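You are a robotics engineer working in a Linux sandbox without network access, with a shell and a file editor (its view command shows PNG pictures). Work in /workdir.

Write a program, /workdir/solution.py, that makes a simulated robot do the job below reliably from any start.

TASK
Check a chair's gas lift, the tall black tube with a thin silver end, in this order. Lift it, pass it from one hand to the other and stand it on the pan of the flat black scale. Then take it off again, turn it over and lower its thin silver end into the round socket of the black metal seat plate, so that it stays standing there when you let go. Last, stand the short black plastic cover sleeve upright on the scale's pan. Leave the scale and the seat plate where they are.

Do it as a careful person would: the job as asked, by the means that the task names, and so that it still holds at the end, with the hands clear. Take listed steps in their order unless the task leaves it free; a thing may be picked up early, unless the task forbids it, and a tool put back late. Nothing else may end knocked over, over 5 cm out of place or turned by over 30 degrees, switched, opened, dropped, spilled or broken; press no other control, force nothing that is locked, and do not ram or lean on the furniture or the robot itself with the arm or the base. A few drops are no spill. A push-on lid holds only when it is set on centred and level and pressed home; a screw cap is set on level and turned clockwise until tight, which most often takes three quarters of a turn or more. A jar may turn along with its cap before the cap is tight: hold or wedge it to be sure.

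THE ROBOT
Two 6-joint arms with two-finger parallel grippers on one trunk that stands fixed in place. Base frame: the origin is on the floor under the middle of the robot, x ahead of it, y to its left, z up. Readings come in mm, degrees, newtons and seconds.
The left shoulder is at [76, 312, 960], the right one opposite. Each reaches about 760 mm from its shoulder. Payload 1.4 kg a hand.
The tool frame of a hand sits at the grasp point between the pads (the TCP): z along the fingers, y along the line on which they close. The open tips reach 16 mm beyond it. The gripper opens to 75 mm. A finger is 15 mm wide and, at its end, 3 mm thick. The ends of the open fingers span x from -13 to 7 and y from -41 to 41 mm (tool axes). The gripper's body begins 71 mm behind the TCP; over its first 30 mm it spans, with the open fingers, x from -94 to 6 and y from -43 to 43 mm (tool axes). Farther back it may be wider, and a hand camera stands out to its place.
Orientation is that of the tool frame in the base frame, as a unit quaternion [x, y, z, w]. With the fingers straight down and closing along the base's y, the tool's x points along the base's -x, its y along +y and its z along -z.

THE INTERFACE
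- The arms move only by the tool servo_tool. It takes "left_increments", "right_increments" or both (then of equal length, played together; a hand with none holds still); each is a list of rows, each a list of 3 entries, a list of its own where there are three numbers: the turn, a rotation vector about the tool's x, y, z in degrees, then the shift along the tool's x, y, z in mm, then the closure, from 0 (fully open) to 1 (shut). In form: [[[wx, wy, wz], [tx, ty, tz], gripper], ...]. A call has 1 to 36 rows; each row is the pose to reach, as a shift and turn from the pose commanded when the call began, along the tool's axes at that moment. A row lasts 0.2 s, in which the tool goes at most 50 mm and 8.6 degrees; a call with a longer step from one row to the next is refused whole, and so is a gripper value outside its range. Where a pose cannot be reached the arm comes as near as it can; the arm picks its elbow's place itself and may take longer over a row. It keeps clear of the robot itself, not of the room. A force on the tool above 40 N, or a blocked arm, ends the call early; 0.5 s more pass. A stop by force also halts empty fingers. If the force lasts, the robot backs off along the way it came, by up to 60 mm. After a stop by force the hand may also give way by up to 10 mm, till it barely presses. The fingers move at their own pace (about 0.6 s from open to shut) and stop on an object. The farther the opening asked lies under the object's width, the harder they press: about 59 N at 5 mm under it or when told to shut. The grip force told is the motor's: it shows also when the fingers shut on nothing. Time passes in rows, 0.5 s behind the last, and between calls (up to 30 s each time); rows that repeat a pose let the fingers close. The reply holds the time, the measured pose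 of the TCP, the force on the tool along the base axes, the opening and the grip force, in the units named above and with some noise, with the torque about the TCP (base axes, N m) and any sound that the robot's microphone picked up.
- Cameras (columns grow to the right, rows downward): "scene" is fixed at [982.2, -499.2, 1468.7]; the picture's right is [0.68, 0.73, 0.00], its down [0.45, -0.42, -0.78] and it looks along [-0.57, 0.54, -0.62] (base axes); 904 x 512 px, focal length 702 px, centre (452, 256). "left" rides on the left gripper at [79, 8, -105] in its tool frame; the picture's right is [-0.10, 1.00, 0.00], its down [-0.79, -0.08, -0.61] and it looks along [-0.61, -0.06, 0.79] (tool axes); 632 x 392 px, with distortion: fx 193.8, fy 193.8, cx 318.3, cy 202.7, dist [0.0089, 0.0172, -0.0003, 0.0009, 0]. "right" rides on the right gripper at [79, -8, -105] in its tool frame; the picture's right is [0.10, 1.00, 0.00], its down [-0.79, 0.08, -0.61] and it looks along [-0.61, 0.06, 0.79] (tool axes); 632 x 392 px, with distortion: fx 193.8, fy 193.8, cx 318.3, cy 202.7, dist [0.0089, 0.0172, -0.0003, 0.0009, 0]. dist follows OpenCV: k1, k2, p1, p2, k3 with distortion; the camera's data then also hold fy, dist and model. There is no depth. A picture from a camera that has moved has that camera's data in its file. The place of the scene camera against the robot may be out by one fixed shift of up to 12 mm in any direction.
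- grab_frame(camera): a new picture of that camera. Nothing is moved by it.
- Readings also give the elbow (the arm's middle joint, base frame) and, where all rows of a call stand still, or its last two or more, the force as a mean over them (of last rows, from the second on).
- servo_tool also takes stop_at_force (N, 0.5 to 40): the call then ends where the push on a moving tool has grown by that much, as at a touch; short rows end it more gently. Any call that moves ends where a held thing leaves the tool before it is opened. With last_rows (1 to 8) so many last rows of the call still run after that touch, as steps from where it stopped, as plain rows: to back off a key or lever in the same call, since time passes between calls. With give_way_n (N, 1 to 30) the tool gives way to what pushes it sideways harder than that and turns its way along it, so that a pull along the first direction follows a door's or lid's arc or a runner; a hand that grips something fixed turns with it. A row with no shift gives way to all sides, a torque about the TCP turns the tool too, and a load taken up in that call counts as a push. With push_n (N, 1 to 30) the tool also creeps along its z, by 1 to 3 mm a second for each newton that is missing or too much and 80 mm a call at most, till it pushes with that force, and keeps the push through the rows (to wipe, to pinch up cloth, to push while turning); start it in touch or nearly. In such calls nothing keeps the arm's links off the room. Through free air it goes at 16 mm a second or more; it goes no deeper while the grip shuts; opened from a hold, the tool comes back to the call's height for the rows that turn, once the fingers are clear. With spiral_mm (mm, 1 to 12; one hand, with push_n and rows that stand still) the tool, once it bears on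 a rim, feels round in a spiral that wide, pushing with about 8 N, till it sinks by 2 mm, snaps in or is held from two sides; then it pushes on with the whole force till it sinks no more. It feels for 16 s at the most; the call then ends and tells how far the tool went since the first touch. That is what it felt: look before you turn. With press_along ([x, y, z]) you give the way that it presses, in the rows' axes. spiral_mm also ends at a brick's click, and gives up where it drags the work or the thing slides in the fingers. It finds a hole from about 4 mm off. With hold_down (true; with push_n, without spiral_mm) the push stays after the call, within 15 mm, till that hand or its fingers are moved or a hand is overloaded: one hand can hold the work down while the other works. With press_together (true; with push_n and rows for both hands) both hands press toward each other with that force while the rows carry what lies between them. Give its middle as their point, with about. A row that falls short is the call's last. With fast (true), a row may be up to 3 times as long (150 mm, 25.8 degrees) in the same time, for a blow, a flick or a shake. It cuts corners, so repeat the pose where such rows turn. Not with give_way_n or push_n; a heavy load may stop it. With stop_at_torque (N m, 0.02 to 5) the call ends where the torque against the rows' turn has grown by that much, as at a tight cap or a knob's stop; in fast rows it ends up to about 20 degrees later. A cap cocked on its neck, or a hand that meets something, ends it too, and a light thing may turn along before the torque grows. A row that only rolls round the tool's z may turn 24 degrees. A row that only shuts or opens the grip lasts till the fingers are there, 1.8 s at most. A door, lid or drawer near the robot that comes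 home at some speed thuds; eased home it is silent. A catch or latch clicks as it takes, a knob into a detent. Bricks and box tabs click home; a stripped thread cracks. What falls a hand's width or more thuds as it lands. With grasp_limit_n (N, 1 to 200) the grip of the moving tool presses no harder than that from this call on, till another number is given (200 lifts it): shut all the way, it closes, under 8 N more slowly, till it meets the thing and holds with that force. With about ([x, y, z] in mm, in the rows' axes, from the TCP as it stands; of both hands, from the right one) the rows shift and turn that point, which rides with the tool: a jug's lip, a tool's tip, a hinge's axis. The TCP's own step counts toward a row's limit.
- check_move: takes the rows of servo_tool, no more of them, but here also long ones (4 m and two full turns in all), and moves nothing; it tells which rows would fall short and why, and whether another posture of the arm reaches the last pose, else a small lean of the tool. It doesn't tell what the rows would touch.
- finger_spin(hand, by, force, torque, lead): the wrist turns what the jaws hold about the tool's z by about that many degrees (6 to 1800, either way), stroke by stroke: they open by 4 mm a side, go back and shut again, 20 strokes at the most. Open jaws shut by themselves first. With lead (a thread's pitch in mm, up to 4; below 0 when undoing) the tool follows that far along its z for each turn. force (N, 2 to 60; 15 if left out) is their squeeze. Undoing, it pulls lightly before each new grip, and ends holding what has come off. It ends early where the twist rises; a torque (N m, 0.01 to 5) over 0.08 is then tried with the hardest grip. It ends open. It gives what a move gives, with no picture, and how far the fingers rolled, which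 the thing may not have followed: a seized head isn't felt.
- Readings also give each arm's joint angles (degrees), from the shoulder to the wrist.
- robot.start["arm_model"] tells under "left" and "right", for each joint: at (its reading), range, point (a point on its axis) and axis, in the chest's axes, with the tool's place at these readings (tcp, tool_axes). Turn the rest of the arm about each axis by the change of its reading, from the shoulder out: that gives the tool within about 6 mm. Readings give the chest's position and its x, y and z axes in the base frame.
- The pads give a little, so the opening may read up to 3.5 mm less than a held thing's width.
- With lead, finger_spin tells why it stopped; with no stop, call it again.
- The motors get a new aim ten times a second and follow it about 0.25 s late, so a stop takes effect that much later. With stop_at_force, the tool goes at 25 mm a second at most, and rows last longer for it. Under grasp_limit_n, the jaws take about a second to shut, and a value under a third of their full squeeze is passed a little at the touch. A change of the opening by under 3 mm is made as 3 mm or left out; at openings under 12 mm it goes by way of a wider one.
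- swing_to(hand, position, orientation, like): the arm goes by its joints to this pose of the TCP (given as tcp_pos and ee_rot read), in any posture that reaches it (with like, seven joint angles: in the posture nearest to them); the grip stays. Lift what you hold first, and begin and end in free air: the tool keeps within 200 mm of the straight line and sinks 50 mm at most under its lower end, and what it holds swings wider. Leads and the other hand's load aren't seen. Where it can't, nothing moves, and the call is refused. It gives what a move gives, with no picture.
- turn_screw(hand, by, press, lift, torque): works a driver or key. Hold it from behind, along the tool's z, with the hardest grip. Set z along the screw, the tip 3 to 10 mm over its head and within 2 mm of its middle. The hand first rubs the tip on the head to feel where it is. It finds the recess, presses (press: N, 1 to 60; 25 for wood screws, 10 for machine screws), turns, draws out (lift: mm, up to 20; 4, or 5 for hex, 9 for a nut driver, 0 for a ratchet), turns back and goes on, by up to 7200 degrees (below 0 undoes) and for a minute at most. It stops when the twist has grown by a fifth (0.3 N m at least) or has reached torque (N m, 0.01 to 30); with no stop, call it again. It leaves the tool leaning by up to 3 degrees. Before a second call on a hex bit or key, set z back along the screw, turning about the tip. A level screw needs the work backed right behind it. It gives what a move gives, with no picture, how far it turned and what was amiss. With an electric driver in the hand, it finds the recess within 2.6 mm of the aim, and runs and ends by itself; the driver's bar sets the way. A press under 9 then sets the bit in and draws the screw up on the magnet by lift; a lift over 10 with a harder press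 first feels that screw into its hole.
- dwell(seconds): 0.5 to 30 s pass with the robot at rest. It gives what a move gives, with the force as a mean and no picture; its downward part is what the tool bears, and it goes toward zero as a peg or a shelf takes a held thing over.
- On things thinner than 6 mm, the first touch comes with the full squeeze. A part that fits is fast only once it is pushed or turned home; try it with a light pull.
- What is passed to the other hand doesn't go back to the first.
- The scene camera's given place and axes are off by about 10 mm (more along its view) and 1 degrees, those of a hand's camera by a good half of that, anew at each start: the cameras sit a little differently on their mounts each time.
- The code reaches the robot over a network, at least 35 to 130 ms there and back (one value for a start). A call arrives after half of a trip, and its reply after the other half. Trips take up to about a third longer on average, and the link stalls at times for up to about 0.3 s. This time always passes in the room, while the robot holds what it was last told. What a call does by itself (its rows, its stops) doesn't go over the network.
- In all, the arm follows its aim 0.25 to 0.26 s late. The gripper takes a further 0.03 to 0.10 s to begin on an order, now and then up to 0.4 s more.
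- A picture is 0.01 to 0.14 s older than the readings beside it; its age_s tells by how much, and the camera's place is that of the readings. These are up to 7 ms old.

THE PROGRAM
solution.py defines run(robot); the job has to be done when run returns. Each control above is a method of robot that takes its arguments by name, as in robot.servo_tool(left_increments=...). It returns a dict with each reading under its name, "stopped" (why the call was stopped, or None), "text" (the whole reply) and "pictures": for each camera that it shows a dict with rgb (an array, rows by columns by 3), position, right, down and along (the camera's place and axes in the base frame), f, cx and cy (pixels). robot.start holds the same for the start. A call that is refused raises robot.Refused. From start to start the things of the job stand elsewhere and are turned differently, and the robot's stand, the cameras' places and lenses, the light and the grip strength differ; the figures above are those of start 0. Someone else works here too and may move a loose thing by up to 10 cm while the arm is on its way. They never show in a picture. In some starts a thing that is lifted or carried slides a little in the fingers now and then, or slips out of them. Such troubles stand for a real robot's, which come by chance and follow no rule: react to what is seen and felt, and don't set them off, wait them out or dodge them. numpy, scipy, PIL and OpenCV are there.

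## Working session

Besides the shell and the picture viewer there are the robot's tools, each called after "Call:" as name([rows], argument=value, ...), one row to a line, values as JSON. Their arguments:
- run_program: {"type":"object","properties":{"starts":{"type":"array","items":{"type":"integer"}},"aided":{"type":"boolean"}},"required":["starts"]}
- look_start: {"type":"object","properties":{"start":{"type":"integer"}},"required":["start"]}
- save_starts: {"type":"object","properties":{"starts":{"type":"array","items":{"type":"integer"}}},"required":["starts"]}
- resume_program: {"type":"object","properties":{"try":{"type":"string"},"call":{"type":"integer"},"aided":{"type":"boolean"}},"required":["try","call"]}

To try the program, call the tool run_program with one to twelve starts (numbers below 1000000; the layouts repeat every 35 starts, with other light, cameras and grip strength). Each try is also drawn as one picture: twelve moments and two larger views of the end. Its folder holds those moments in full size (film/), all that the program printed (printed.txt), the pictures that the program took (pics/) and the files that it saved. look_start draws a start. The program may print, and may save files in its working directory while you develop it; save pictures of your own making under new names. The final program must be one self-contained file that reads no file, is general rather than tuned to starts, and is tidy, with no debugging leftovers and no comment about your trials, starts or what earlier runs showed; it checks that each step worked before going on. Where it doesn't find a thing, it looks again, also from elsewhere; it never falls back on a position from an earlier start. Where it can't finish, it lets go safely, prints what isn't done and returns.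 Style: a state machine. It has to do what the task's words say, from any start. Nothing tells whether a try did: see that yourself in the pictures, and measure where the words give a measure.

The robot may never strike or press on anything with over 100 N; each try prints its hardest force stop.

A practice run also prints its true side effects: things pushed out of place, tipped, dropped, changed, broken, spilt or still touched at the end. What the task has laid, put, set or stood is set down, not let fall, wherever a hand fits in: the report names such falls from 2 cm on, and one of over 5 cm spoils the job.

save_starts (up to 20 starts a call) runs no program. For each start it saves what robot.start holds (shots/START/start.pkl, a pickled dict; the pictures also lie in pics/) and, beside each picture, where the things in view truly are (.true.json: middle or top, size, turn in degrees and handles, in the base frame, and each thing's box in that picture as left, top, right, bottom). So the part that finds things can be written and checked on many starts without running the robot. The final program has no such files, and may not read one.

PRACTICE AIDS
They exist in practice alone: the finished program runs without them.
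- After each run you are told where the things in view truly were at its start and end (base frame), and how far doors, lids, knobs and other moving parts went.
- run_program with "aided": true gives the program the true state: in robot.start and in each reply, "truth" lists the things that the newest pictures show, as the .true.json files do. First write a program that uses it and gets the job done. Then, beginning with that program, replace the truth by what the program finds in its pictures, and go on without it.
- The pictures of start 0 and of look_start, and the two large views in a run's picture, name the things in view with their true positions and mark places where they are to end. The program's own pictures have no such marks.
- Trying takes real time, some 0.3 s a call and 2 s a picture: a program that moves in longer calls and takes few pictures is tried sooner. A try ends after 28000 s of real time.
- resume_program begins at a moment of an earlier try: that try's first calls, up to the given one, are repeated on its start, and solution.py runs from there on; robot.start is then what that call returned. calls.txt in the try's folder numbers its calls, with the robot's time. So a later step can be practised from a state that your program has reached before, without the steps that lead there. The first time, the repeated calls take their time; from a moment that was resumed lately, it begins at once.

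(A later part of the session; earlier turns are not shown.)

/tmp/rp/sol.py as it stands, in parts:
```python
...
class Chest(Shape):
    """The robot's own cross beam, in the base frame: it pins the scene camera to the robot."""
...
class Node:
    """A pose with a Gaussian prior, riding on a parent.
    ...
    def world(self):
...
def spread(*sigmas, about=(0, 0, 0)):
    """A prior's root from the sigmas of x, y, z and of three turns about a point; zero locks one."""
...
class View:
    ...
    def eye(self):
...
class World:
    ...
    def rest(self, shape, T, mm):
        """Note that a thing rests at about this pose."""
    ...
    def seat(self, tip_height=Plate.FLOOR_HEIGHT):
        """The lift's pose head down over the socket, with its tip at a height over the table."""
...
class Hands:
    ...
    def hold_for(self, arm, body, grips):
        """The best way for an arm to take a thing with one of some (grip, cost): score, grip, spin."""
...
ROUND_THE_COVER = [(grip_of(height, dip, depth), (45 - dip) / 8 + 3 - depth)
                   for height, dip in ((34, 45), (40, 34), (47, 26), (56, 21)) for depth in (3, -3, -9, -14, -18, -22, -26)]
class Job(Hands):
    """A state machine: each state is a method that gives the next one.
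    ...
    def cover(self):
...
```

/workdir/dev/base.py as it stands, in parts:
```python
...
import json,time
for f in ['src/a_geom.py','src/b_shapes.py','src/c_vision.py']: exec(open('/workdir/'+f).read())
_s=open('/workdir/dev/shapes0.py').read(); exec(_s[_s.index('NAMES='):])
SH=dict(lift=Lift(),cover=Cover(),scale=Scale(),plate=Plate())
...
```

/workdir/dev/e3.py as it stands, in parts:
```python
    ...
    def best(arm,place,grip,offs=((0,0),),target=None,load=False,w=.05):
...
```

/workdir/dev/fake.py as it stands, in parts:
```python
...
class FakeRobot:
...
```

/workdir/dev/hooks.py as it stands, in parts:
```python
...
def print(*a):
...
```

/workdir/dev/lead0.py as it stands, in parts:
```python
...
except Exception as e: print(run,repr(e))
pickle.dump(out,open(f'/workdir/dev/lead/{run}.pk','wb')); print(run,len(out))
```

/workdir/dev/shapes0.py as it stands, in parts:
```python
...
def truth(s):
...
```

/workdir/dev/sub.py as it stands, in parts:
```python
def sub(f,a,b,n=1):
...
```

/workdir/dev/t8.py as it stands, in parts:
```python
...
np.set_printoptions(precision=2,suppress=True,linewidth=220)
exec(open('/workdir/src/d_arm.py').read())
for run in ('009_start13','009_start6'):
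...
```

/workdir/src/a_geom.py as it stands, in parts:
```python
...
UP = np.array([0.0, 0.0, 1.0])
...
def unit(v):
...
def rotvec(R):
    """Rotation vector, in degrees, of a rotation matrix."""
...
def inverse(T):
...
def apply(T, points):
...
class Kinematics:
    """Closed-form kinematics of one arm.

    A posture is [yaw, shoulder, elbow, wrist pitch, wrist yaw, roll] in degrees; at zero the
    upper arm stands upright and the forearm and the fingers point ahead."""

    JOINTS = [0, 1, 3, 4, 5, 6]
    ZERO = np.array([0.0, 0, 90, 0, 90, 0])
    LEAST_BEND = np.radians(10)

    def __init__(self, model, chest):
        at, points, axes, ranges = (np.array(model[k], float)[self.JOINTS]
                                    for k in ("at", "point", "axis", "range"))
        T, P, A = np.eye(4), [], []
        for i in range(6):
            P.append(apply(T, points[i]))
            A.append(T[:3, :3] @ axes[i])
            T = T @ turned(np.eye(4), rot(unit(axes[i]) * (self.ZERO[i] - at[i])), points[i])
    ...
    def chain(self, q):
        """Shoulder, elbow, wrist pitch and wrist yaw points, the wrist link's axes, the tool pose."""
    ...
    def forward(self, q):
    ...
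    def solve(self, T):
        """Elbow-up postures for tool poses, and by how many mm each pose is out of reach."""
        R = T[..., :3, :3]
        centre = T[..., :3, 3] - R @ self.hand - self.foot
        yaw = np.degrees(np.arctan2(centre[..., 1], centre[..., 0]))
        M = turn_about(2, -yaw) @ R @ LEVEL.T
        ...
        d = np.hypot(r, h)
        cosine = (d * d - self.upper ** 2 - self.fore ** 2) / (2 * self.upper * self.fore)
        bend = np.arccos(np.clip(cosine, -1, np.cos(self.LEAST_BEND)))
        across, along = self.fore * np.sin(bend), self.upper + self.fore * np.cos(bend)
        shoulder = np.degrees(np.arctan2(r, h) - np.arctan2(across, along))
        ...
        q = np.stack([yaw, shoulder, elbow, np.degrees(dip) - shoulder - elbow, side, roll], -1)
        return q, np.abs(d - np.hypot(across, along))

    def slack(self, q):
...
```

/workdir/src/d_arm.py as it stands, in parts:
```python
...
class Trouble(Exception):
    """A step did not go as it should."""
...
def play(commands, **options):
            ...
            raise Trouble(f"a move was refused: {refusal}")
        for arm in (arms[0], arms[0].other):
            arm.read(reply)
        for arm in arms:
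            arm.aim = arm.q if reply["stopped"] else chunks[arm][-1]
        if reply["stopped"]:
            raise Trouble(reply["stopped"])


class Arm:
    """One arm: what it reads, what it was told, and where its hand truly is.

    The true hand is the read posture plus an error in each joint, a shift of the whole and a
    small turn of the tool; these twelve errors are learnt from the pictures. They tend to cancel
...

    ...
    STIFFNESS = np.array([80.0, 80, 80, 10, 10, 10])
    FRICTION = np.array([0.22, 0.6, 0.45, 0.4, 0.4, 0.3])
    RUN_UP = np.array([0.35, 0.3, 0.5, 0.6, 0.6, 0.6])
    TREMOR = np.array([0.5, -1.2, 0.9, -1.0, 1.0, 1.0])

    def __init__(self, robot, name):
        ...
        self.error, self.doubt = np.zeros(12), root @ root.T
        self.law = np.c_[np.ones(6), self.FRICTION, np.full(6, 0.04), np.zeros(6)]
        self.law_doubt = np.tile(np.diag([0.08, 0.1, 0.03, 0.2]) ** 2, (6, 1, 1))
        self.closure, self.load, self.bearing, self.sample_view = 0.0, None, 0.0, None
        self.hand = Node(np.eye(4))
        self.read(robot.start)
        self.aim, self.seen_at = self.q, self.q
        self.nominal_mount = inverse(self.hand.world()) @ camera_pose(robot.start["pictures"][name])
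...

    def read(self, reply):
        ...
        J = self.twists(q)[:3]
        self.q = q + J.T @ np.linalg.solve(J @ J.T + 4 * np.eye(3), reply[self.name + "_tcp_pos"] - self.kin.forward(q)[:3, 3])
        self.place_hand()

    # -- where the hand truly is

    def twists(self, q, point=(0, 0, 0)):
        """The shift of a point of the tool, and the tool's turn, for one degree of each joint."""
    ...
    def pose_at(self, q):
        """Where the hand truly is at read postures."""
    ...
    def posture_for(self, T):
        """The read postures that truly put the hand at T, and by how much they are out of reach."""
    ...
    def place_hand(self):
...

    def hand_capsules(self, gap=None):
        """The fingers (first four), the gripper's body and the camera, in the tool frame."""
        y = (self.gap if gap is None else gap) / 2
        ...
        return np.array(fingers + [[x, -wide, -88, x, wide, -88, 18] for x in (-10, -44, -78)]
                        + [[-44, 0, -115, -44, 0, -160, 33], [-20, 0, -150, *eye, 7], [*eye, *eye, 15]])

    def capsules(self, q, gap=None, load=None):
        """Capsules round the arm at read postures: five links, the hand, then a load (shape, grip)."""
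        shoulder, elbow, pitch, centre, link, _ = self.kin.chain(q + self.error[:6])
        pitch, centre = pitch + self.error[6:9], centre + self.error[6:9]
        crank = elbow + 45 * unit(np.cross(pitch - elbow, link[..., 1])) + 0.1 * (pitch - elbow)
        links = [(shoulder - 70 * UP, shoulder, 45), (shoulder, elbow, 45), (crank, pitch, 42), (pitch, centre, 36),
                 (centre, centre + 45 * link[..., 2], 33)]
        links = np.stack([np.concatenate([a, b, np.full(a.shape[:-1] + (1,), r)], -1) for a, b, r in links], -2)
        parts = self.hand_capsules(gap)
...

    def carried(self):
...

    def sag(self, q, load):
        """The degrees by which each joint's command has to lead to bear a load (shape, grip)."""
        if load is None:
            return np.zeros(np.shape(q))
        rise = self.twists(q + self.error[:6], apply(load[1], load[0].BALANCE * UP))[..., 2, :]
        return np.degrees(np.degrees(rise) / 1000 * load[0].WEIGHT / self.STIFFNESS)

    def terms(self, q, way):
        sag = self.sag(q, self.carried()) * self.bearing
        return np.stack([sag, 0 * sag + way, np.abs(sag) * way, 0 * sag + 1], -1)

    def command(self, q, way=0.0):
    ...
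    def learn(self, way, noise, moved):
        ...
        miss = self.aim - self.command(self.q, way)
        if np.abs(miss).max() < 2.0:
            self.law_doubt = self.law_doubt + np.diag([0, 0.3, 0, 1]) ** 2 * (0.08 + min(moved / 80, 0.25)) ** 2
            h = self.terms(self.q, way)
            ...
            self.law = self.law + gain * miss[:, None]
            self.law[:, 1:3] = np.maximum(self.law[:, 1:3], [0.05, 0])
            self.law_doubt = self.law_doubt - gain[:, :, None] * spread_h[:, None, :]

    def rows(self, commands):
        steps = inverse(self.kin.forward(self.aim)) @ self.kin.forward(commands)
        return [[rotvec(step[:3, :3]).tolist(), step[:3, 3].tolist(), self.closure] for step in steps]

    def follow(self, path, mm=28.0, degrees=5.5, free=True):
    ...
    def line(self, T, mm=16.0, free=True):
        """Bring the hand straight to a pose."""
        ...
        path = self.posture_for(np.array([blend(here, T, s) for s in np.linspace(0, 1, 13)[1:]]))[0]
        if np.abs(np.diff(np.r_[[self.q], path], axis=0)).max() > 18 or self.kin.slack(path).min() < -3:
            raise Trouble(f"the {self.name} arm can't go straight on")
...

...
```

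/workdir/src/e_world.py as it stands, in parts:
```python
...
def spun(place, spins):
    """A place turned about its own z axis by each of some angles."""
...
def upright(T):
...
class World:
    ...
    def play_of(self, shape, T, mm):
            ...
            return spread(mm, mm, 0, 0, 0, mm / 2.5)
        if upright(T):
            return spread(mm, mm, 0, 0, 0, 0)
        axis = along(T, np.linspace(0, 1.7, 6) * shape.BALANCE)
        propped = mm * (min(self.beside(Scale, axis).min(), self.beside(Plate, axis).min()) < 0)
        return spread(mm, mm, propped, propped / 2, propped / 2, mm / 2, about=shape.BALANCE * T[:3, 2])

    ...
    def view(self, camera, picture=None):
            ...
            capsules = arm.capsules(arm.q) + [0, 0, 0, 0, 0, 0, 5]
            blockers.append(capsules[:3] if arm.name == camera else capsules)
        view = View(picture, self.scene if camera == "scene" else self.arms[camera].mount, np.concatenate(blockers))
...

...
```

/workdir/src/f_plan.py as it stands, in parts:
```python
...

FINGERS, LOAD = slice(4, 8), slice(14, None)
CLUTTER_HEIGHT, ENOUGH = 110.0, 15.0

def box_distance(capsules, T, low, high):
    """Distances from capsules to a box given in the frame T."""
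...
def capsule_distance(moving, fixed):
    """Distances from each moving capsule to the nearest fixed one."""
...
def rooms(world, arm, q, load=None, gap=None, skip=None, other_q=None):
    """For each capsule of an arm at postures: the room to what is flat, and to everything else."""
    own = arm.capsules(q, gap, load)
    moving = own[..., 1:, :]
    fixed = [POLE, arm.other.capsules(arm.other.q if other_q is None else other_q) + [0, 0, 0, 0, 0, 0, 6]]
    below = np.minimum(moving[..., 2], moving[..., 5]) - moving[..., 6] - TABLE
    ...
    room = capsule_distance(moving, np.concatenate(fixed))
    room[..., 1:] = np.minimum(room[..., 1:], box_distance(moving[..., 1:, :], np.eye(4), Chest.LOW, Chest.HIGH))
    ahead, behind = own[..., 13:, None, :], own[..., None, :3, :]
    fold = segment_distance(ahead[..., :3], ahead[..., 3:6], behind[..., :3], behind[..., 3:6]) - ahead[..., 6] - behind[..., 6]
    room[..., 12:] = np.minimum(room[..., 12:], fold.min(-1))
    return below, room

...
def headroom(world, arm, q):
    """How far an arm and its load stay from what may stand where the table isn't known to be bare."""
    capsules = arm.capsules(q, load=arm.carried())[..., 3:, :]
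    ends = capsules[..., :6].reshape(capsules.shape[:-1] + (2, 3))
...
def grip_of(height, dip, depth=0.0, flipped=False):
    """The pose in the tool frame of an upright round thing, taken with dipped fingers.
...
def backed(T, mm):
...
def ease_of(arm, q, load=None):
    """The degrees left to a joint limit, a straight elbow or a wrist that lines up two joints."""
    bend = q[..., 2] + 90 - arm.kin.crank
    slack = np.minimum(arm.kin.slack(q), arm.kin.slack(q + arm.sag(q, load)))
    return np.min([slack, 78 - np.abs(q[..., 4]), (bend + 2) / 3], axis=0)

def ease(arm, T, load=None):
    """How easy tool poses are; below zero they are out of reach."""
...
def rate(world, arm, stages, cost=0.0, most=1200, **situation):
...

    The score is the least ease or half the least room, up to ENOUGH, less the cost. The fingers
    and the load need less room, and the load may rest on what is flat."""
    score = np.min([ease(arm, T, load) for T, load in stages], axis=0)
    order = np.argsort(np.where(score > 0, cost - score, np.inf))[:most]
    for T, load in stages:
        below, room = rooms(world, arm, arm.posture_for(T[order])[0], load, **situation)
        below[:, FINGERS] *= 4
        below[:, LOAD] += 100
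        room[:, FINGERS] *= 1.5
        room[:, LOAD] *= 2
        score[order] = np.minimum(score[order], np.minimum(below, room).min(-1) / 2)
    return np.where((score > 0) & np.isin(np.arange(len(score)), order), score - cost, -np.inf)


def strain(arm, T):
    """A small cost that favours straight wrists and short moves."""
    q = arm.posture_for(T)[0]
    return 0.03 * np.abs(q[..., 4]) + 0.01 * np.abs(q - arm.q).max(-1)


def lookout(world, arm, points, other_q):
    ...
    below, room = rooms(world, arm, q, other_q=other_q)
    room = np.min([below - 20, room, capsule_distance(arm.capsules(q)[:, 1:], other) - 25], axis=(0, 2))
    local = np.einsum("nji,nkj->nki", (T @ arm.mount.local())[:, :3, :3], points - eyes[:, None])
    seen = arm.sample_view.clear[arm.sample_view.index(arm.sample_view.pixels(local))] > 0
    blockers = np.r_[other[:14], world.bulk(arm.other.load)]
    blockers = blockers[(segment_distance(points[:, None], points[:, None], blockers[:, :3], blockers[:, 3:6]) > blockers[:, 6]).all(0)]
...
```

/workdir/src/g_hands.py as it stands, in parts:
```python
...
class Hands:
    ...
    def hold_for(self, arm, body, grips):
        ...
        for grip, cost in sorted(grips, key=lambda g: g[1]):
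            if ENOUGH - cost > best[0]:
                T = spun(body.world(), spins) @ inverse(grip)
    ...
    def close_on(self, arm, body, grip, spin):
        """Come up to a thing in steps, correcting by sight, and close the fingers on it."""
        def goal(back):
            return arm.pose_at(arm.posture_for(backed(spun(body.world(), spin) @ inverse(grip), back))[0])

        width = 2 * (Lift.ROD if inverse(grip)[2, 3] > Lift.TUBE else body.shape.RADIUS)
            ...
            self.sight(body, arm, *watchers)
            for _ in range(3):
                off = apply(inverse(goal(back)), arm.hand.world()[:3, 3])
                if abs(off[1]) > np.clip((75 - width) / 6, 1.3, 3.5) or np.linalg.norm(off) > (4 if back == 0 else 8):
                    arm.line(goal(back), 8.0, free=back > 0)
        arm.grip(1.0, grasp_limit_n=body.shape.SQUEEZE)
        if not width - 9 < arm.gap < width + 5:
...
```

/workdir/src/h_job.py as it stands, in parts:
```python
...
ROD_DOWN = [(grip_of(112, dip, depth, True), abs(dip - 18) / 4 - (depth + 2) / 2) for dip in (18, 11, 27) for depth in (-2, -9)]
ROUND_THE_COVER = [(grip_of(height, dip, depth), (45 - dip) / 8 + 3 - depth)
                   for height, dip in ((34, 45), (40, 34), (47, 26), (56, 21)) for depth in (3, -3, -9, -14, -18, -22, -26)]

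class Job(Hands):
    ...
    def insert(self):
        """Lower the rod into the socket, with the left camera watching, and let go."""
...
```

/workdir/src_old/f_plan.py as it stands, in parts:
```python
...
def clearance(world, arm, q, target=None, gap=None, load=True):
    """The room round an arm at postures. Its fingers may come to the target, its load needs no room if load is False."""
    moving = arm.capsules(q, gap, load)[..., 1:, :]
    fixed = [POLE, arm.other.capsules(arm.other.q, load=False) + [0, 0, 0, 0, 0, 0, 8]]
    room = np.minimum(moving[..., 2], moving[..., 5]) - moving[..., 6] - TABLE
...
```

View /workdir/pics/x.png

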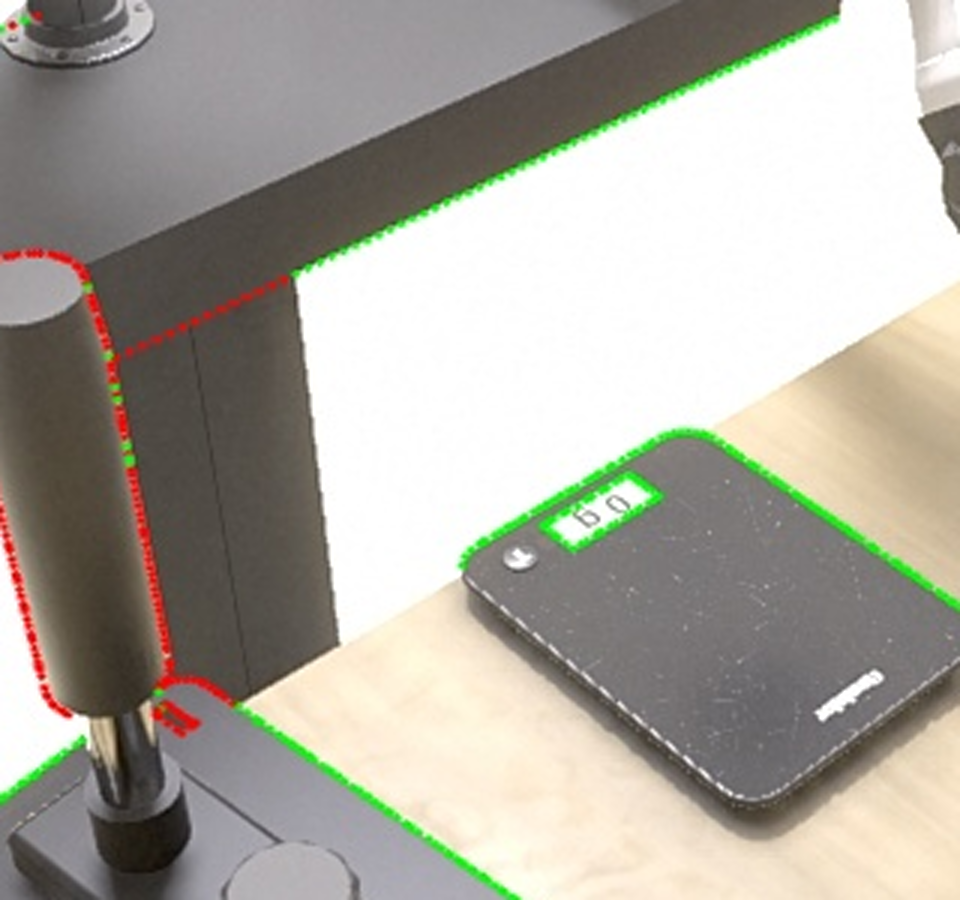

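```bash
cd /workdir && cat dev/sub.py && cat > /tmp/ed.py <<'EOF'
import sys; sys.path.insert(0,'/workdir/dev')
from sub import sub
# kinematics: snap to straight
sub('a_geom.py','''    LEAST_BEND = np.radians(10)
''','''    LEAST_BEND = 14.0
''')
sub('a_geom.py','''        """Elbow-up postures for tool poses, and by how many mm each pose is out of reach."""''',
'''        """Elbow-up postures for tool poses, and by how many mm each pose is out of reach.

        A nearly straight elbow is hard to hold, so it is made quite straight."""''')
sub('a_geom.py','''        bend = np.arccos(np.clip(cosine, -1, np.cos(self.LEAST_BEND)))
''','''        bend = np.arccos(np.clip(cosine, -1, 1)) * (cosine < np.cos(np.radians(self.LEAST_BEND)))
''')
sub('a_geom.py','''        return q, np.abs(d - np.hypot(across, along))
''','''        return q, np.maximum(d - self.upper - self.fore, 0)

    def bend(self, q):
        return q[..., 2] + 90 - self.crank
''')
# arm
sub('d_arm.py','''    FRICTION = np.array([0.22, 0.6, 0.45, 0.4, 0.4, 0.3])
''','''    FRICTION = np.array([[0.17, 0.02, 0.18, 0.2, 0.17, 0.2], [0.06, 0.068, 0.065, 0.035, 0.035, 0.05]])
    OWN_WEIGHT, OWN_BALANCE = np.array([0, 33, 15, 8, 8, 0.0]), (-44, 0, -110)
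    FOLDING = np.array([0, -0.49, 1, -0.51, 0, 0])
''')
sub('d_arm.py','''np.c_[np.ones(6), self.FRICTION, np.full(6, 0.04), np.zeros(6)]''','''np.c_[np.ones(6), self.FRICTION.T, np.zeros(6)]''')
sub('d_arm.py','''np.diag([0.08, 0.1, 0.03, 0.2])''','''np.diag([0.05, 0.07, 0.012, 0.2])''')
sub('d_arm.py','''        self.hand = Node(np.eye(4))
        self.read(robot.start)
''','''        self.hand, self.aim, self.sore_spots = Node(np.eye(4)), self.HAND_DOWN, []
        self.read(robot.start)
''')
sub('d_arm.py','''self.kin.forward(q)[:3, 3])
        self.place_hand()
''','''self.kin.forward(q)[:3, 3])
        if max(self.kin.bend(self.q), self.kin.bend(self.aim)) < 7:
            self.q = self.q + self.FOLDING * (self.aim - self.q)[2]
        self.place_hand()
''')
sub('d_arm.py','''        for arm in (arms[0], arms[0].other):
            arm.read(reply)
        for arm in arms:
            arm.aim = arm.q if reply["stopped"] else chunks[arm][-1]
        if reply["stopped"]:
            raise Trouble(reply["stopped"])
''','''        for arm in arms:
            arm.aim = chunks[arm][-1]
        for arm in (arms[0], arms[0].other):
            arm.read(reply)
        if reply["stopped"]:
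            for arm in arms:
                arm.aim = arm.q
                arm.sore_spots.append(arm.q)
            raise Trouble(reply["stopped"])
''')
sub('d_arm.py','''    def sag(self, q, load):
        """The degrees by which each joint's command has to lead to bear a load (shape, grip)."""
        if load is None:
            return np.zeros(np.shape(q))
        rise = self.twists(q + self.error[:6], apply(load[1], load[0].BALANCE * UP))[..., 2, :]
        return np.degrees(np.degrees(rise) / 1000 * load[0].WEIGHT / self.STIFFNESS)

    def terms(self, q, way):
        sag = self.sag(q, self.carried()) * self.bearing
        return np.stack([sag, 0 * sag + way, np.abs(sag) * way, 0 * sag + 1], -1)
''','''    def wind_up(self, q, point, weight):
        """The degrees by which each joint's spring is wound up to bear a weight at a point of the tool."""
        rise = self.twists(q + self.error[:6], point)[..., 2, :]
        return np.degrees(np.degrees(rise) / 1000 * weight / self.STIFFNESS)

    def sag(self, q, load):
        """The degrees by which each joint's command has to lead to bear a load (shape, grip)."""
        return 0 * q if load is None else self.wind_up(q, apply(load[1], load[0].BALANCE * UP), load[0].WEIGHT)

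    def terms(self, q, way):
        """The terms of the joints' laws: sag, plain friction, friction that grows with torque, an offset."""
        sag = self.sag(q, self.carried()) * self.bearing
        torque = np.abs(sag + self.wind_up(q, self.OWN_BALANCE, self.OWN_WEIGHT))
        return np.stack([sag, 0 * sag + way, torque * way, 0 * sag + 1], -1)
''')
sub('d_arm.py','''        if np.abs(miss).max() < 2.0:
''','''        if np.abs(miss).max() < 2.0 and self.kin.bend(self.q) > 28:
''')
sub('d_arm.py','''np.maximum(self.law[:, 1:3], [0.05, 0])''','''np.maximum(self.law[:, 1:3], [0.02, 0.01])''')
sub('d_arm.py','''        steps = inverse(self.kin.forward(self.aim)) @ self.kin.forward(commands)
        return [[rotvec(step[:3, :3]).tolist(), step[:3, 3].tolist(), self.closure] for step in steps]
''','''        """Rows for commanded postures; a straight arm is sent a little beyond its reach, which steadies it."""
        q = np.r_[[self.aim], commands]
        shoulder, _, pitch, _, _, T = self.kin.chain(q)
        T[:, :3, 3] += unit(pitch - shoulder) * np.clip(8 - 0.6 * self.kin.bend(q), 0, 5)[:, None]
        return [[rotvec(step[:3, :3]).tolist(), step[:3, 3].tolist(), self.closure] for step in inverse(T[0]) @ T[1:]]
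''')
sub('d_arm.py','''        if np.abs(np.diff(np.r_[[self.q], path], axis=0)).max() > 18 or''','''        if np.abs(np.diff(np.r_[[self.q], path], axis=0)).max() > 28 or''')
sub('d_arm.py','''[*eye, *eye, 15]])''','''[*eye, *eye, 12]])''')
sub('d_arm.py','''        """The fingers (first four), the gripper's body and the camera, in the tool frame."""''','''        """The fingers, the gripper's body, the camera's stalk and the camera, in the tool frame."""''')
sub('d_arm.py','''    def hand_capsules(''','''    LINKS, FINGERS, CAMERA, LOAD = slice(4), slice(6, 10), 15, slice(16, None)

    def hand_capsules(''')
sub('d_arm.py','''        """Capsules round the arm at read postures: five links, the hand, then a load (shape, grip)."""''','''        """Capsules round the arm at read postures: its links, the wrist, the hand, then a load (shape, grip)."""''')
sub('d_arm.py','''        crank = elbow + 45 * unit(np.cross(pitch - elbow, link[..., 1])) + 0.1 * (pitch - elbow)
        links = [(shoulder - 70 * UP, shoulder, 45), (shoulder, elbow, 45), (crank, pitch, 42), (pitch, centre, 36),
                 (centre, centre + 45 * link[..., 2], 33)]
''','''        crank = elbow + 33 * unit(np.cross(pitch - elbow, link[..., 1])) + 0.16 * (pitch - elbow)
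        links = [(shoulder - 70 * UP, shoulder, 45), (shoulder, elbow, 45),
                 (crank - 26 * link[..., 1], crank + 26 * link[..., 1], 50), (crank, pitch, 46),
                 (pitch, centre, 36), (centre, centre + 45 * link[..., 2], 33)]
''')
# world
sub('e_world.py','capsules[:3] if arm.name','capsules[arm.LINKS] if arm.name')
sub('e_world.py','''        if upright(T):
            return spread(mm, mm, 0, 0, 0, 0)
''','''        if upright(T):
            lean = 0.7 * mm * (T[2, 2] < 0)
            return spread(mm, mm, 0, lean, lean, 0, about=shape.LENGTH * T[:3, 2])
''')
# plan
sub('f_plan.py','''FINGERS, LOAD = slice(4, 8), slice(14, None)
''','')
sub('f_plan.py','''    own = arm.capsules(q, gap, load)
    moving = own[..., 1:, :]
''','''    moving = arm.capsules(q, gap, load)
''')
sub('f_plan.py','''    room[..., 1:] = np.minimum(room[..., 1:], box_distance(moving[..., 1:, :], np.eye(4), Chest.LOW, Chest.HIGH))
    ahead, behind = own[..., 13:, None, :], own[..., None, :3, :]
''','''    room[..., 2:] = np.minimum(room[..., 2:], box_distance(moving[..., 2:, :], np.eye(4), Chest.LOW, Chest.HIGH))
    ahead, behind = moving[..., arm.CAMERA:, None, :], moving[..., None, arm.LINKS, :]
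''')
sub('f_plan.py','''    room[..., 12:] = np.minimum(room[..., 12:], fold.min(-1))''','''    room[..., arm.CAMERA:] = np.minimum(room[..., arm.CAMERA:], fold.min(-1))''')
sub('f_plan.py','''[..., 3:, :]''','''[..., arm.LINKS.stop:, :]''')
sub('f_plan.py','''    bend = q[..., 2] + 90 - arm.kin.crank
''','')
sub('f_plan.py','''(bend + 2) / 3]''','''(arm.kin.bend(q + arm.error[:6]) + 2) / 3]''')
sub('f_plan.py','''    The score is the least ease or half the least room, up to ENOUGH, less the cost. The fingers
    and the load need less room, and the load may rest on what is flat."""
    score = np.min([ease(arm, T, load) for T, load in stages], axis=0)
    order = np.argsort(np.where(score > 0, cost - score, np.inf))[:most]
    for T, load in stages:
        below, room = rooms(world, arm, arm.posture_for(T[order])[0], load, **situation)
        below[:, FINGERS] *= 4
        below[:, LOAD] += 100
        room[:, FINGERS] *= 1.5
        room[:, LOAD] *= 2
        score[order] = np.minimum(score[order], np.minimum(below, room).min(-1) / 2)
    return np.where((score > 0) & np.isin(np.arange(len(score)), order), score - cost, -np.inf)
''','''    A way gets marks up to ENOUGH for its ease, its room over what is flat and its room elsewhere,
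    and each has to be above zero. Its score is what the marks lack, plus its cost, below zero.
    The fingers, the camera and the load need less room, and the load may rest on what is flat."""
    marks = np.zeros((3, len(stages[0][0])))
    marks[0] = np.min([ease(arm, T, load) for T, load in stages], axis=0)
    order = np.argsort(np.where(marks[0] > 0, cost - marks[0], np.inf))[:most]
    marks[1:, order] = ENOUGH
    for T, load in stages:
        below, room = rooms(world, arm, arm.posture_for(T[order])[0], load, **situation)
        below[:, np.r_[arm.FINGERS, arm.CAMERA - 1, arm.CAMERA]] *= 4
        below[:, arm.LOAD] += 100
        room[:, arm.FINGERS] *= 1.5
        room[:, arm.LOAD] *= 2
        marks[1:, order] = np.minimum(marks[1:, order], np.min([below, room], axis=-1) / 2)
    return np.where((marks > 0).all(0), (marks - ENOUGH).sum(0) - cost, -np.inf)
''')
sub('f_plan.py','''    """A small cost that favours straight wrists and short moves."""
    q = arm.posture_for(T)[0]
    return 0.03 * np.abs(q[..., 4]) + 0.01 * np.abs(q - arm.q).max(-1)
''','''    """A cost that favours straight wrists and short moves, and shuns postures in which the arm was held up."""
    q = arm.posture_for(T)[0]
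    sore = sum(np.exp(-(np.abs(q - spot).max(-1) / 15) ** 2) for spot in arm.sore_spots)
    return 0.03 * np.abs(q[..., 4]) + 0.01 * np.abs(q - arm.q).max(-1) + 6 * sore
''')
sub('f_plan.py','''capsule_distance(arm.capsules(q)[:, 1:], other)''','''capsule_distance(arm.capsules(q), other)''')
sub('f_plan.py','''other[:14]''','''other[:arm.CAMERA]''')
# hands
sub('g_hands.py','''            if ENOUGH - cost > best[0]:''','''            if -cost > best[0]:''')
sub('g_hands.py','''        def goal(back):
            return arm.pose_at(arm.posture_for(backed(spun(body.world(), spin) @ inverse(grip), back))[0])
''','''        def wish():
            return spun(body.world(), spin) @ inverse(grip)

        def goal(back):
            return arm.pose_at(arm.posture_for(backed(wish(), back))[0])

        def astray(back, share=1.0):
            off = share * apply(inverse(goal(back)), arm.hand.world()[:3, 3])
            return abs(off[1]) > np.clip((75 - width) / 6, 1.3, 3.5) or np.linalg.norm(off) > (8 if back else 3)
''')
sub('g_hands.py','''            for _ in range(3):
                off = apply(inverse(goal(back)), arm.hand.world()[:3, 3])
                if abs(off[1]) > np.clip((75 - width) / 6, 1.3, 3.5) or np.linalg.norm(off) > (4 if back == 0 else 8):
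                    arm.line(goal(back), 8.0, free=back > 0)
''','''            if ease(arm, wish()) < -1:
                raise Trouble(f"the {body.shape.name} needs another grip")
            for _ in range(3):
                if astray(back) and not astray(back, 0.1):
                    arm.line(goal(back), 8.0, free=back > 0)
            if astray(back, 0.25):
                arm.sore_spots.append(arm.q)
                raise Trouble(f"the {arm.name} hand is held up")
''')
sub('h_job.py','''ROUND_THE_COVER = [(grip_of(height, dip, depth), (45 - dip) / 8 + 3 - depth)
                   for height, dip in ((34, 45), (40, 34), (47, 26), (56, 21)) for depth in (3, -3, -9, -14, -18, -22, -26)]''',
'''ROUND_THE_COVER = [(grip_of(height, dip, depth), (45 - dip) / 10 + (3 - depth) / 4 + max(-14 - depth, 0) ** 2 / 12)
                   for height, dip in ((34, 45), (40, 34), (47, 26), (56, 21), (61, 18), (65.5, 15))
                   for depth in (3, -4, -10, -15, -19, -23, -26, -29, -32, -35)]''')
EOF
python3 /tmp/ed.py && sh dev/mk.sh && cd dev && (seq 0 34 | xargs -P2 -n6 python3 fake.py | sort -n)
```

```text
def sub(f,a,b,n=1):
    f='/workdir/src/'+f if '/' not in f else f
    s=open(f).read(); assert s.count(a)>=1,(f,a); open(f,'w').write(s.replace(a,b) if n==0 else s.replace(a,b,n))
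0 l:235/40/6 e39 | r:128/18/-2 e36 | @472,40 e37 c0 | r:128/18/-2 e37 | @513,-474 e24 | r:112/-11/-2 e19 | @401,-254 e15 | l:61/18/-19 e1 | @472,40 e20 c0 6s
1 l:235/40/6 e30 | r:128/18/-2 e39 | @508,-88 e34 c0 | r:128/18/-2 e34 | @310,-266 e32 | r:112/-18/-2 e15 | @504,-388 e34 | l:47/26/3 e14 | @508,-88 e29 c0 6s
2 l:235/40/6 e34 | r:128/18/-2 e39 | @458,11 e35 c0 | r:128/18/-2 e35 | @361,-670 e23 | r:112/-18/-2 e19 | @478,-269 e27 | r:56/21/-15 e7 | @458,19 e25 c8 6s
3 l:235/40/6 e32 | r:128/18/-2 e37 | @414,90 e38 c0 | r:128/18/-2 e38 | @539,-376 e22 | r:112/-18/-2 e18 | @397,-220 e18 | l:34/45/3 e25 | @414,90 e41 c0 4s
4 l:235/40/6 e34 | r:128/18/-2 e38 | @491,-10 e37 c0 | r:128/18/-2 e37 | @358,-671 e19 | r:112/-18/-2 e19 | @459,-319 e24 | l:47/26/3 e15 | @491,-10 e35 c0 4s
5 l:235/40/6 e35 | r:128/18/-2 e40 | @458,-10 e33 c0 | r:128/18/-2 e33 | @410,-434 e20 | r:112/-18/-2 e19 | @468,-242 e25 | l:34/45/3 e18 | @444,-10 e33 c14 4s
6 l:235/40/6 e39 | r:128/18/-2 e35 | @493,40 e36 c0 | r:128/18/-2 e36 | @493,-534 e18 | r:112/-11/-2 e18 | @431,-276 e20 | l:56/21/-15 e9 | @493,40 e25 c0 6s
7 l:235/40/6 e40 | r:128/18/-2 e32 | @458,-101 e29 c0 | r:128/18/-2 e29 | @325,-281 e32 | r:112/-18/-2 e20 | @507,-414 e36 | r:47/26/-15 e12 | @458,-101 e23 c0 8s
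8 l:235/40/6 e26 | r:128/18/-2 e40 | @489,-102 e31 c21 | r:128/18/-2 e31 | @503,-524 e19 | r:112/-11/-2 e17 | @575,-341 e36 | l:47/26/3 e12 | @486,-96 e30 c27 4s
9 l:235/40/6 e31 | r:128/18/-2 e33 | @542,-10 e35 c0 | r:128/18/-2 e35 | @503,-524 e19 | r:112/-11/-2 e17 | @435,-271 e21 | l:66/15/-23 e1 | @542,-10 e25 c0 6s
10 l:235/40/6 e33 | r:128/18/-2 e34 | @534,-10 e35 c0 | r:128/18/-2 e35 | @502,-444 e24 | r:112/-11/-9 e18 | @434,-231 e21 | l:47/26/3 e16 | @534,-10 e32 c0 5s
11 l:235/40/6 e40 | r:128/18/-2 e35 | @493,40 e36 c0 | r:128/18/-2 e36 | @361,-670 e23 | r:112/-18/-2 e19 | @416,-256 e19 | r:47/26/-15 e12 | @493,40 e35 c0 7s
12 l:235/40/6 e28 | r:128/18/-2 e29 | @563,40 e30 c0 | r:128/18/-2 e30 | @340,-276 e30 | r:112/-18/-2 e19 | @528,-288 e38 | l:47/26/-15 e11 | @563,40 e34 c0 6s
13 l:235/40/6 e37 | r:128/18/-2 e31 | @540,40 e32 c0 | r:128/18/-2 e32 | @395,-331 e28 | r:112/-18/-2 e27 | @514,-145 e41 | l:56/21/-15 e7 | @540,40 e33 c0 6s
14 l:235/40/6 e37 | r:128/18/-2 e35 | @467,-92 e29 c9 | r:128/18/-2 e29 | @358,-671 e19 | r:112/-18/-2 e19 | @476,-309 e26 | r:47/26/3 e14 | @480,-84 e31 c23 9s
15 l:235/40/6 e39 | r:128/18/-2 e36 | @521,-15 e36 c0 | r:128/18/-2 e36 | @370,-200 e35 | r:112/-18/-2 e36 | @774,-255 e14 | l:40/34/3 e19 | @522,-15 e30 c0 5s
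16 l:235/40/6 e38 | r:128/18/-2 e35 | @489,40 e36 c0 | r:128/18/-2 e36 | @361,-670 e23 | r:112/-18/-2 e19 | @482,-271 e27 | l:47/26/3 e10 | @489,40 e36 c0 5s
17 l:235/40/6 e35 | r:128/18/-2 e37 | @500,-10 e38 c0 | r:128/18/-2 e38 | @522,-484 e17 | r:112/-11/-2 e17 | @386,-279 e11 | l:47/26/-15 e7 | @500,-10 e36 c0 6s
18 l:235/40/6 e36 | r:128/18/-2 e36 | @458,-65 e30 c0 | r:128/18/-2 e30 | @473,-576 e19 | r:112/-11/-2 e17 | @456,-336 e24 | r:40/34/3 e20 | @458,-65 e40 c0 6s
19 l:235/40/6 e30 | r:128/18/-2 e40 | @508,-123 e32 c0 | r:128/18/-2 e32 | @360,-546 e23 | r:112/-18/-2 e30 | @567,-411 e38 | r:56/21/-19 e7 | @508,-123 e20 c0 7s
20 l:235/40/6 e34 | r:128/18/-2 e35 | @492,40 e36 c0 | r:128/18/-2 e36 | @459,-446 e23 | r:112/-18/-2 e26 | @537,-175 e40 | l:47/26/3 e9 | @492,40 e36 c0 5s
21 l:235/40/6 e30 | r:128/18/-2 e31 | @408,-29 e29 c0 | r:128/18/-2 e29 | @493,-534 e18 | r:112/-18/-2 e16 | @495,-328 e30 | r:34/45/3 e19 | @408,-29 e38 c0 4s
22 l:235/40/6 e37 | r:128/18/-2 e39 | @458,-43 e31 c0 | r:128/18/-2 e31 | @435,-469 e18 | r:112/-11/-2 e21 | @501,-289 e28 | l:47/26/-15 e6 | @458,-43 e37 c0 5s
23 l:235/40/6 e33 | r:128/18/-2 e37 | @508,-31 e37 c0 | r:128/18/-2 e37 | @493,-534 e18 | r:112/-18/-2 e16 | @596,-268 e36 | l:61/18/-19 e6 | @508,-31 e28 c0 5s
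24 l:235/40/6 e32 | r:128/18/-2 e40 | @458,-4 e34 c0 | r:128/18/-2 e34 | @340,-200 e37 | r:112/-18/-2 e39 | @516,-362 e36 | r:40/34/3 e15 | @458,-4 e37 c0 5s
25 l:235/40/6 e35 | r:128/18/-2 e35 | @489,40 e36 c0 | r:128/18/-2 e36 | @361,-650 e24 | r:112/-18/-2 e21 | @383,-256 e16 | l:40/34/3 e16 | @489,40 e36 c0 5s
26 l:235/40/6 e36 | r:128/18/-2 e40 | @458,-5 e34 c0 | r:128/18/-2 e34 | @513,-494 e22 | r:112/-18/-2 e16 | @390,-312 e16 | l:47/26/-15 e12 | @458,-5 e32 c0 6s
27 l:235/40/6 e36 | r:128/18/-2 e40 | @421,40 e34 c0 | r:128/18/-2 e34 | @459,-466 e21 | r:112/-18/-2 e25 | @466,-278 e25 | l:34/45/3 e20 | @421,40 e38 c0 3s
28 l:235/40/6 e39 | r:128/18/-2 e37 | @426,-10 e30 c0 | r:128/18/-2 e30 | @503,-524 e19 | r:112/-11/-2 e17 | @448,-270 e22 | l:34/45/3 e18 | @426,-10 e35 c0 4s
29 l:235/40/6 e35 | r:128/18/-2 e41 | @458,-27 e32 c0 | r:128/18/-2 e32 | @503,-524 e19 | r:112/-11/-2 e17 | @427,-251 e20 | r:34/45/-15 e16 | @458,-27 e36 c0 6s
30 l:235/40/6 e39 | r:128/18/-2 e37 | @457,40 e37 c0 | r:128/18/-2 e37 | @395,-391 e23 | r:112/-18/-2 e17 | @536,-247 e40 | l:47/26/-15 e11 | @457,40 e28 c0 6s
31 l:235/40/6 e38 | r:128/18/-2 e40 | @458,-15 e33 c0 | r:128/18/-2 e33 | @503,-524 e19 | r:112/-11/-2 e17 | @474,-318 e25 | l:34/45/3 e14 | @458,-15 e32 c0 4s
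32 l:235/40/6 e33 | r:128/18/-2 e37 | @458,-56 e30 c0 | r:128/18/-2 e30 | @318,-711 e22 | r:112/-18/-2 e18 | @413,-341 e19 | r:34/45/3 e22 | @458,-56 e36 c0 7s
33 l:235/40/6 e34 | r:128/18/-2 e37 | @505,-10 e37 c0 | r:128/18/-2 e37 | @503,-524 e19 | r:112/-11/-2 e17 | @422,-263 e18 | r:47/26/-15 e23 | @505,-10 e37 c0 8s
34 l:235/40/6 e39 | r:128/18/-2 e36 | @508,3 e37 c0 | r:128/18/-2 e37 | @350,-300 e31 | r:112/-18/-2 e24 | @544,-278 e41 | r:40/34/3 e18 | @508,3 e32 c0 4s
```

```bash
cd /workdir/dev && cat > t10.py <<'EOF'
from fake import *
for st in map(int,sys.argv[1:]):
    J=Job(FakeRobot(st)); W=J.world; T=truth(st)
    for k in T: W.rest(SH[k],T[k],.5)
    out=[]
    for lift in (True,False):
      if lift: W.rest(SH['lift'],W.seat(),1)
      else: W.rest(SH['lift'],T['lift'],1)
      for a in J.arms:
        row=''
        for s in (-20,-12,0,12):
            a.error[6]=s; a.place_hand(); sc,g,sp=J.hold_for(a,J.cover,ROUND_THE_COVER)
            row+='      none     ' if g is None else f' {sc:4.0f}:{inverse(g)[2,3]:.0f}/{inverse(g)[0,3]:3.0f}/y{abs(a.posture_for(spun(J.cover.world(),sp)@inverse(g))[0][4]):<2.0f}'
        out.append(a.name[0]+row)
    print(st,'\t',' |'.join(out[:2]),'\n\t',' |'.join(out[2:]),flush=True)
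EOF
time (echo 0 2 6 9 11 13 17 19 22 23 29 33 | xargs -P2 -n6 python3 t10.py)
```

```text
17 	 l  -25:61/-15/y10  -21:56/-15/y13  -16:47/-15/y12  -12:47/-15/y11 |r  -35:66/ -4/y5   -31:66/ -4/y6   -23:61/  3/y9   -18:56/  3/y3  
	 l  -26:61/-15/y10  -22:61/-10/y6   -16:56/-10/y9   -12:47/ -4/y8  |r  -25:61/-10/y6   -20:56/-15/y12  -15:47/-15/y15  -11:47/ -4/y7 
0 	 l  -78:66/-35/y6   -50:66/-26/y2   -34:66/-19/y1   -24:56/-19/y1  |r      none           none           none           none      
	 l      none           none           none       -74:66/-29/y32 |r      none           none           none           none     
19 	 l      none           none           none           none      |r  -46:66/-23/y8   -34:66/-19/y0   -24:56/-19/y0   -18:47/-19/y0  
	 l      none           none           none           none      |r  -46:66/-23/y8   -34:66/-19/y0   -24:56/-19/y0   -18:47/-19/y0 
2 	 l      none       -67:66/-32/y5   -45:66/-23/y10  -29:61/-19/y2  |r  -38:66/-23/y0   -27:61/-19/y0   -19:56/-15/y0   -15:56/-15/y1  
	 l      none           none           none           none      |r  -38:66/-23/y0   -27:61/-19/y0   -19:56/-15/y0   -15:56/-15/y1 
22 	 l  -27:61/-19/y1   -20:56/-15/y1   -16:47/-15/y1   -12:47/-15/y2  |r  -44:66/-23/y1   -33:61/-19/y1   -24:56/-19/y1   -18:56/-15/y2  
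	 l  -40:66/-19/y19  -34:61/-19/y19  -25:56/-15/y22  -20:56/-15/y26 |r  -44:66/-23/y1   -33:61/-19/y1   -24:56/-19/y1   -18:56/-15/y2 
6 	 l  -32:66/-19/y0   -25:61/-15/y1   -18:56/-15/y1   -14:47/-15/y1  |r      none           none       -68:66/-32/y8   -40:66/-19/y1  
	 l  -36:61/-19/y11  -30:56/-19/y15  -22:56/-15/y15  -17:56/-15/y15 |r      none           none       -68:66/-32/y8   -40:66/-19/y1 
23 	 l  -49:66/-26/y1   -37:66/-19/y1   -26:61/-19/y2   -19:56/-15/y2  |r  -51:66/-26/y0   -39:66/-19/y0   -28:61/-19/y0   -20:56/-15/y1  
	 l      none           none       -92:66/-35/y32  -58:66/-26/y31 |r  -51:66/-26/y0   -39:66/-19/y0   -28:61/-19/y0   -20:56/-15/y1 
29 	 l  -26:61/-15/y16  -21:56/-15/y19  -17:56/ -4/y15  -13:56/  3/y10 |r  -13:40/  3/y19  -13:40/  3/y19  -10:34/-15/y25   -7:34/-10/y27 
	 l  -39:66/ -4/y9   -32:66/  3/y5   -27:61/  3/y8   -24:61/  3/y7  |r   -2:40/  3/y1    -1:34/  3/y1    -1:34/  3/y1    -1:34/  3/y1 
9 	 l      none       -74:61/-35/y15  -45:66/-23/y18  -31:66/-15/y14 |r  -80:61/-32/y14  -66:56/-29/y13  -48:56/-19/y16  -40:61/  3/y5  
	 l      none           none           none           none      |r  -65:61/-32/y14  -49:61/-26/y17  -32:61/-19/y17  -24:56/-15/y16
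33 	 l      none           none       -45:66/-23/y30  -30:66/-10/y26 |r  -17:47/-15/y23  -15:47/-15/y23  -11:47/-15/y24   -9:40/-15/y24 
	 l      none           none       -46:66/-23/y30  -30:66/-10/y26 |r   -2:40/  3/y1    -2:40/  3/y1    -2:40/  3/y0    -1:34/  3/y0 
11 	 l  -67:66/-32/y9   -44:66/-23/y1   -33:66/-19/y0   -24:56/-19/y3  |r  -30:56/-15/y24  -27:47/-15/y23  -23:47/-15/y24  -19:47/-15/y24 
	 l  -82:66/-32/y5   -56:66/-23/y1   -42:66/-19/y3   -33:61/-15/y4  |r  -12:47/-15/y0   -10:47/-10/y0    -7:47/ -4/y0    -4:47/  3/y1 
13 	 l  -40:66/-23/y2   -29:61/-19/y2   -21:56/-15/y1   -15:47/-15/y1  |r      none           none           none           none      
	 l  -74:66/-29/y21  -54:66/-23/y20  -42:61/-19/y23  -34:56/-15/y22 |r      none           none           none           none     
real	2m35.734s
user	4m13.371s
sys	0m23.828s
```

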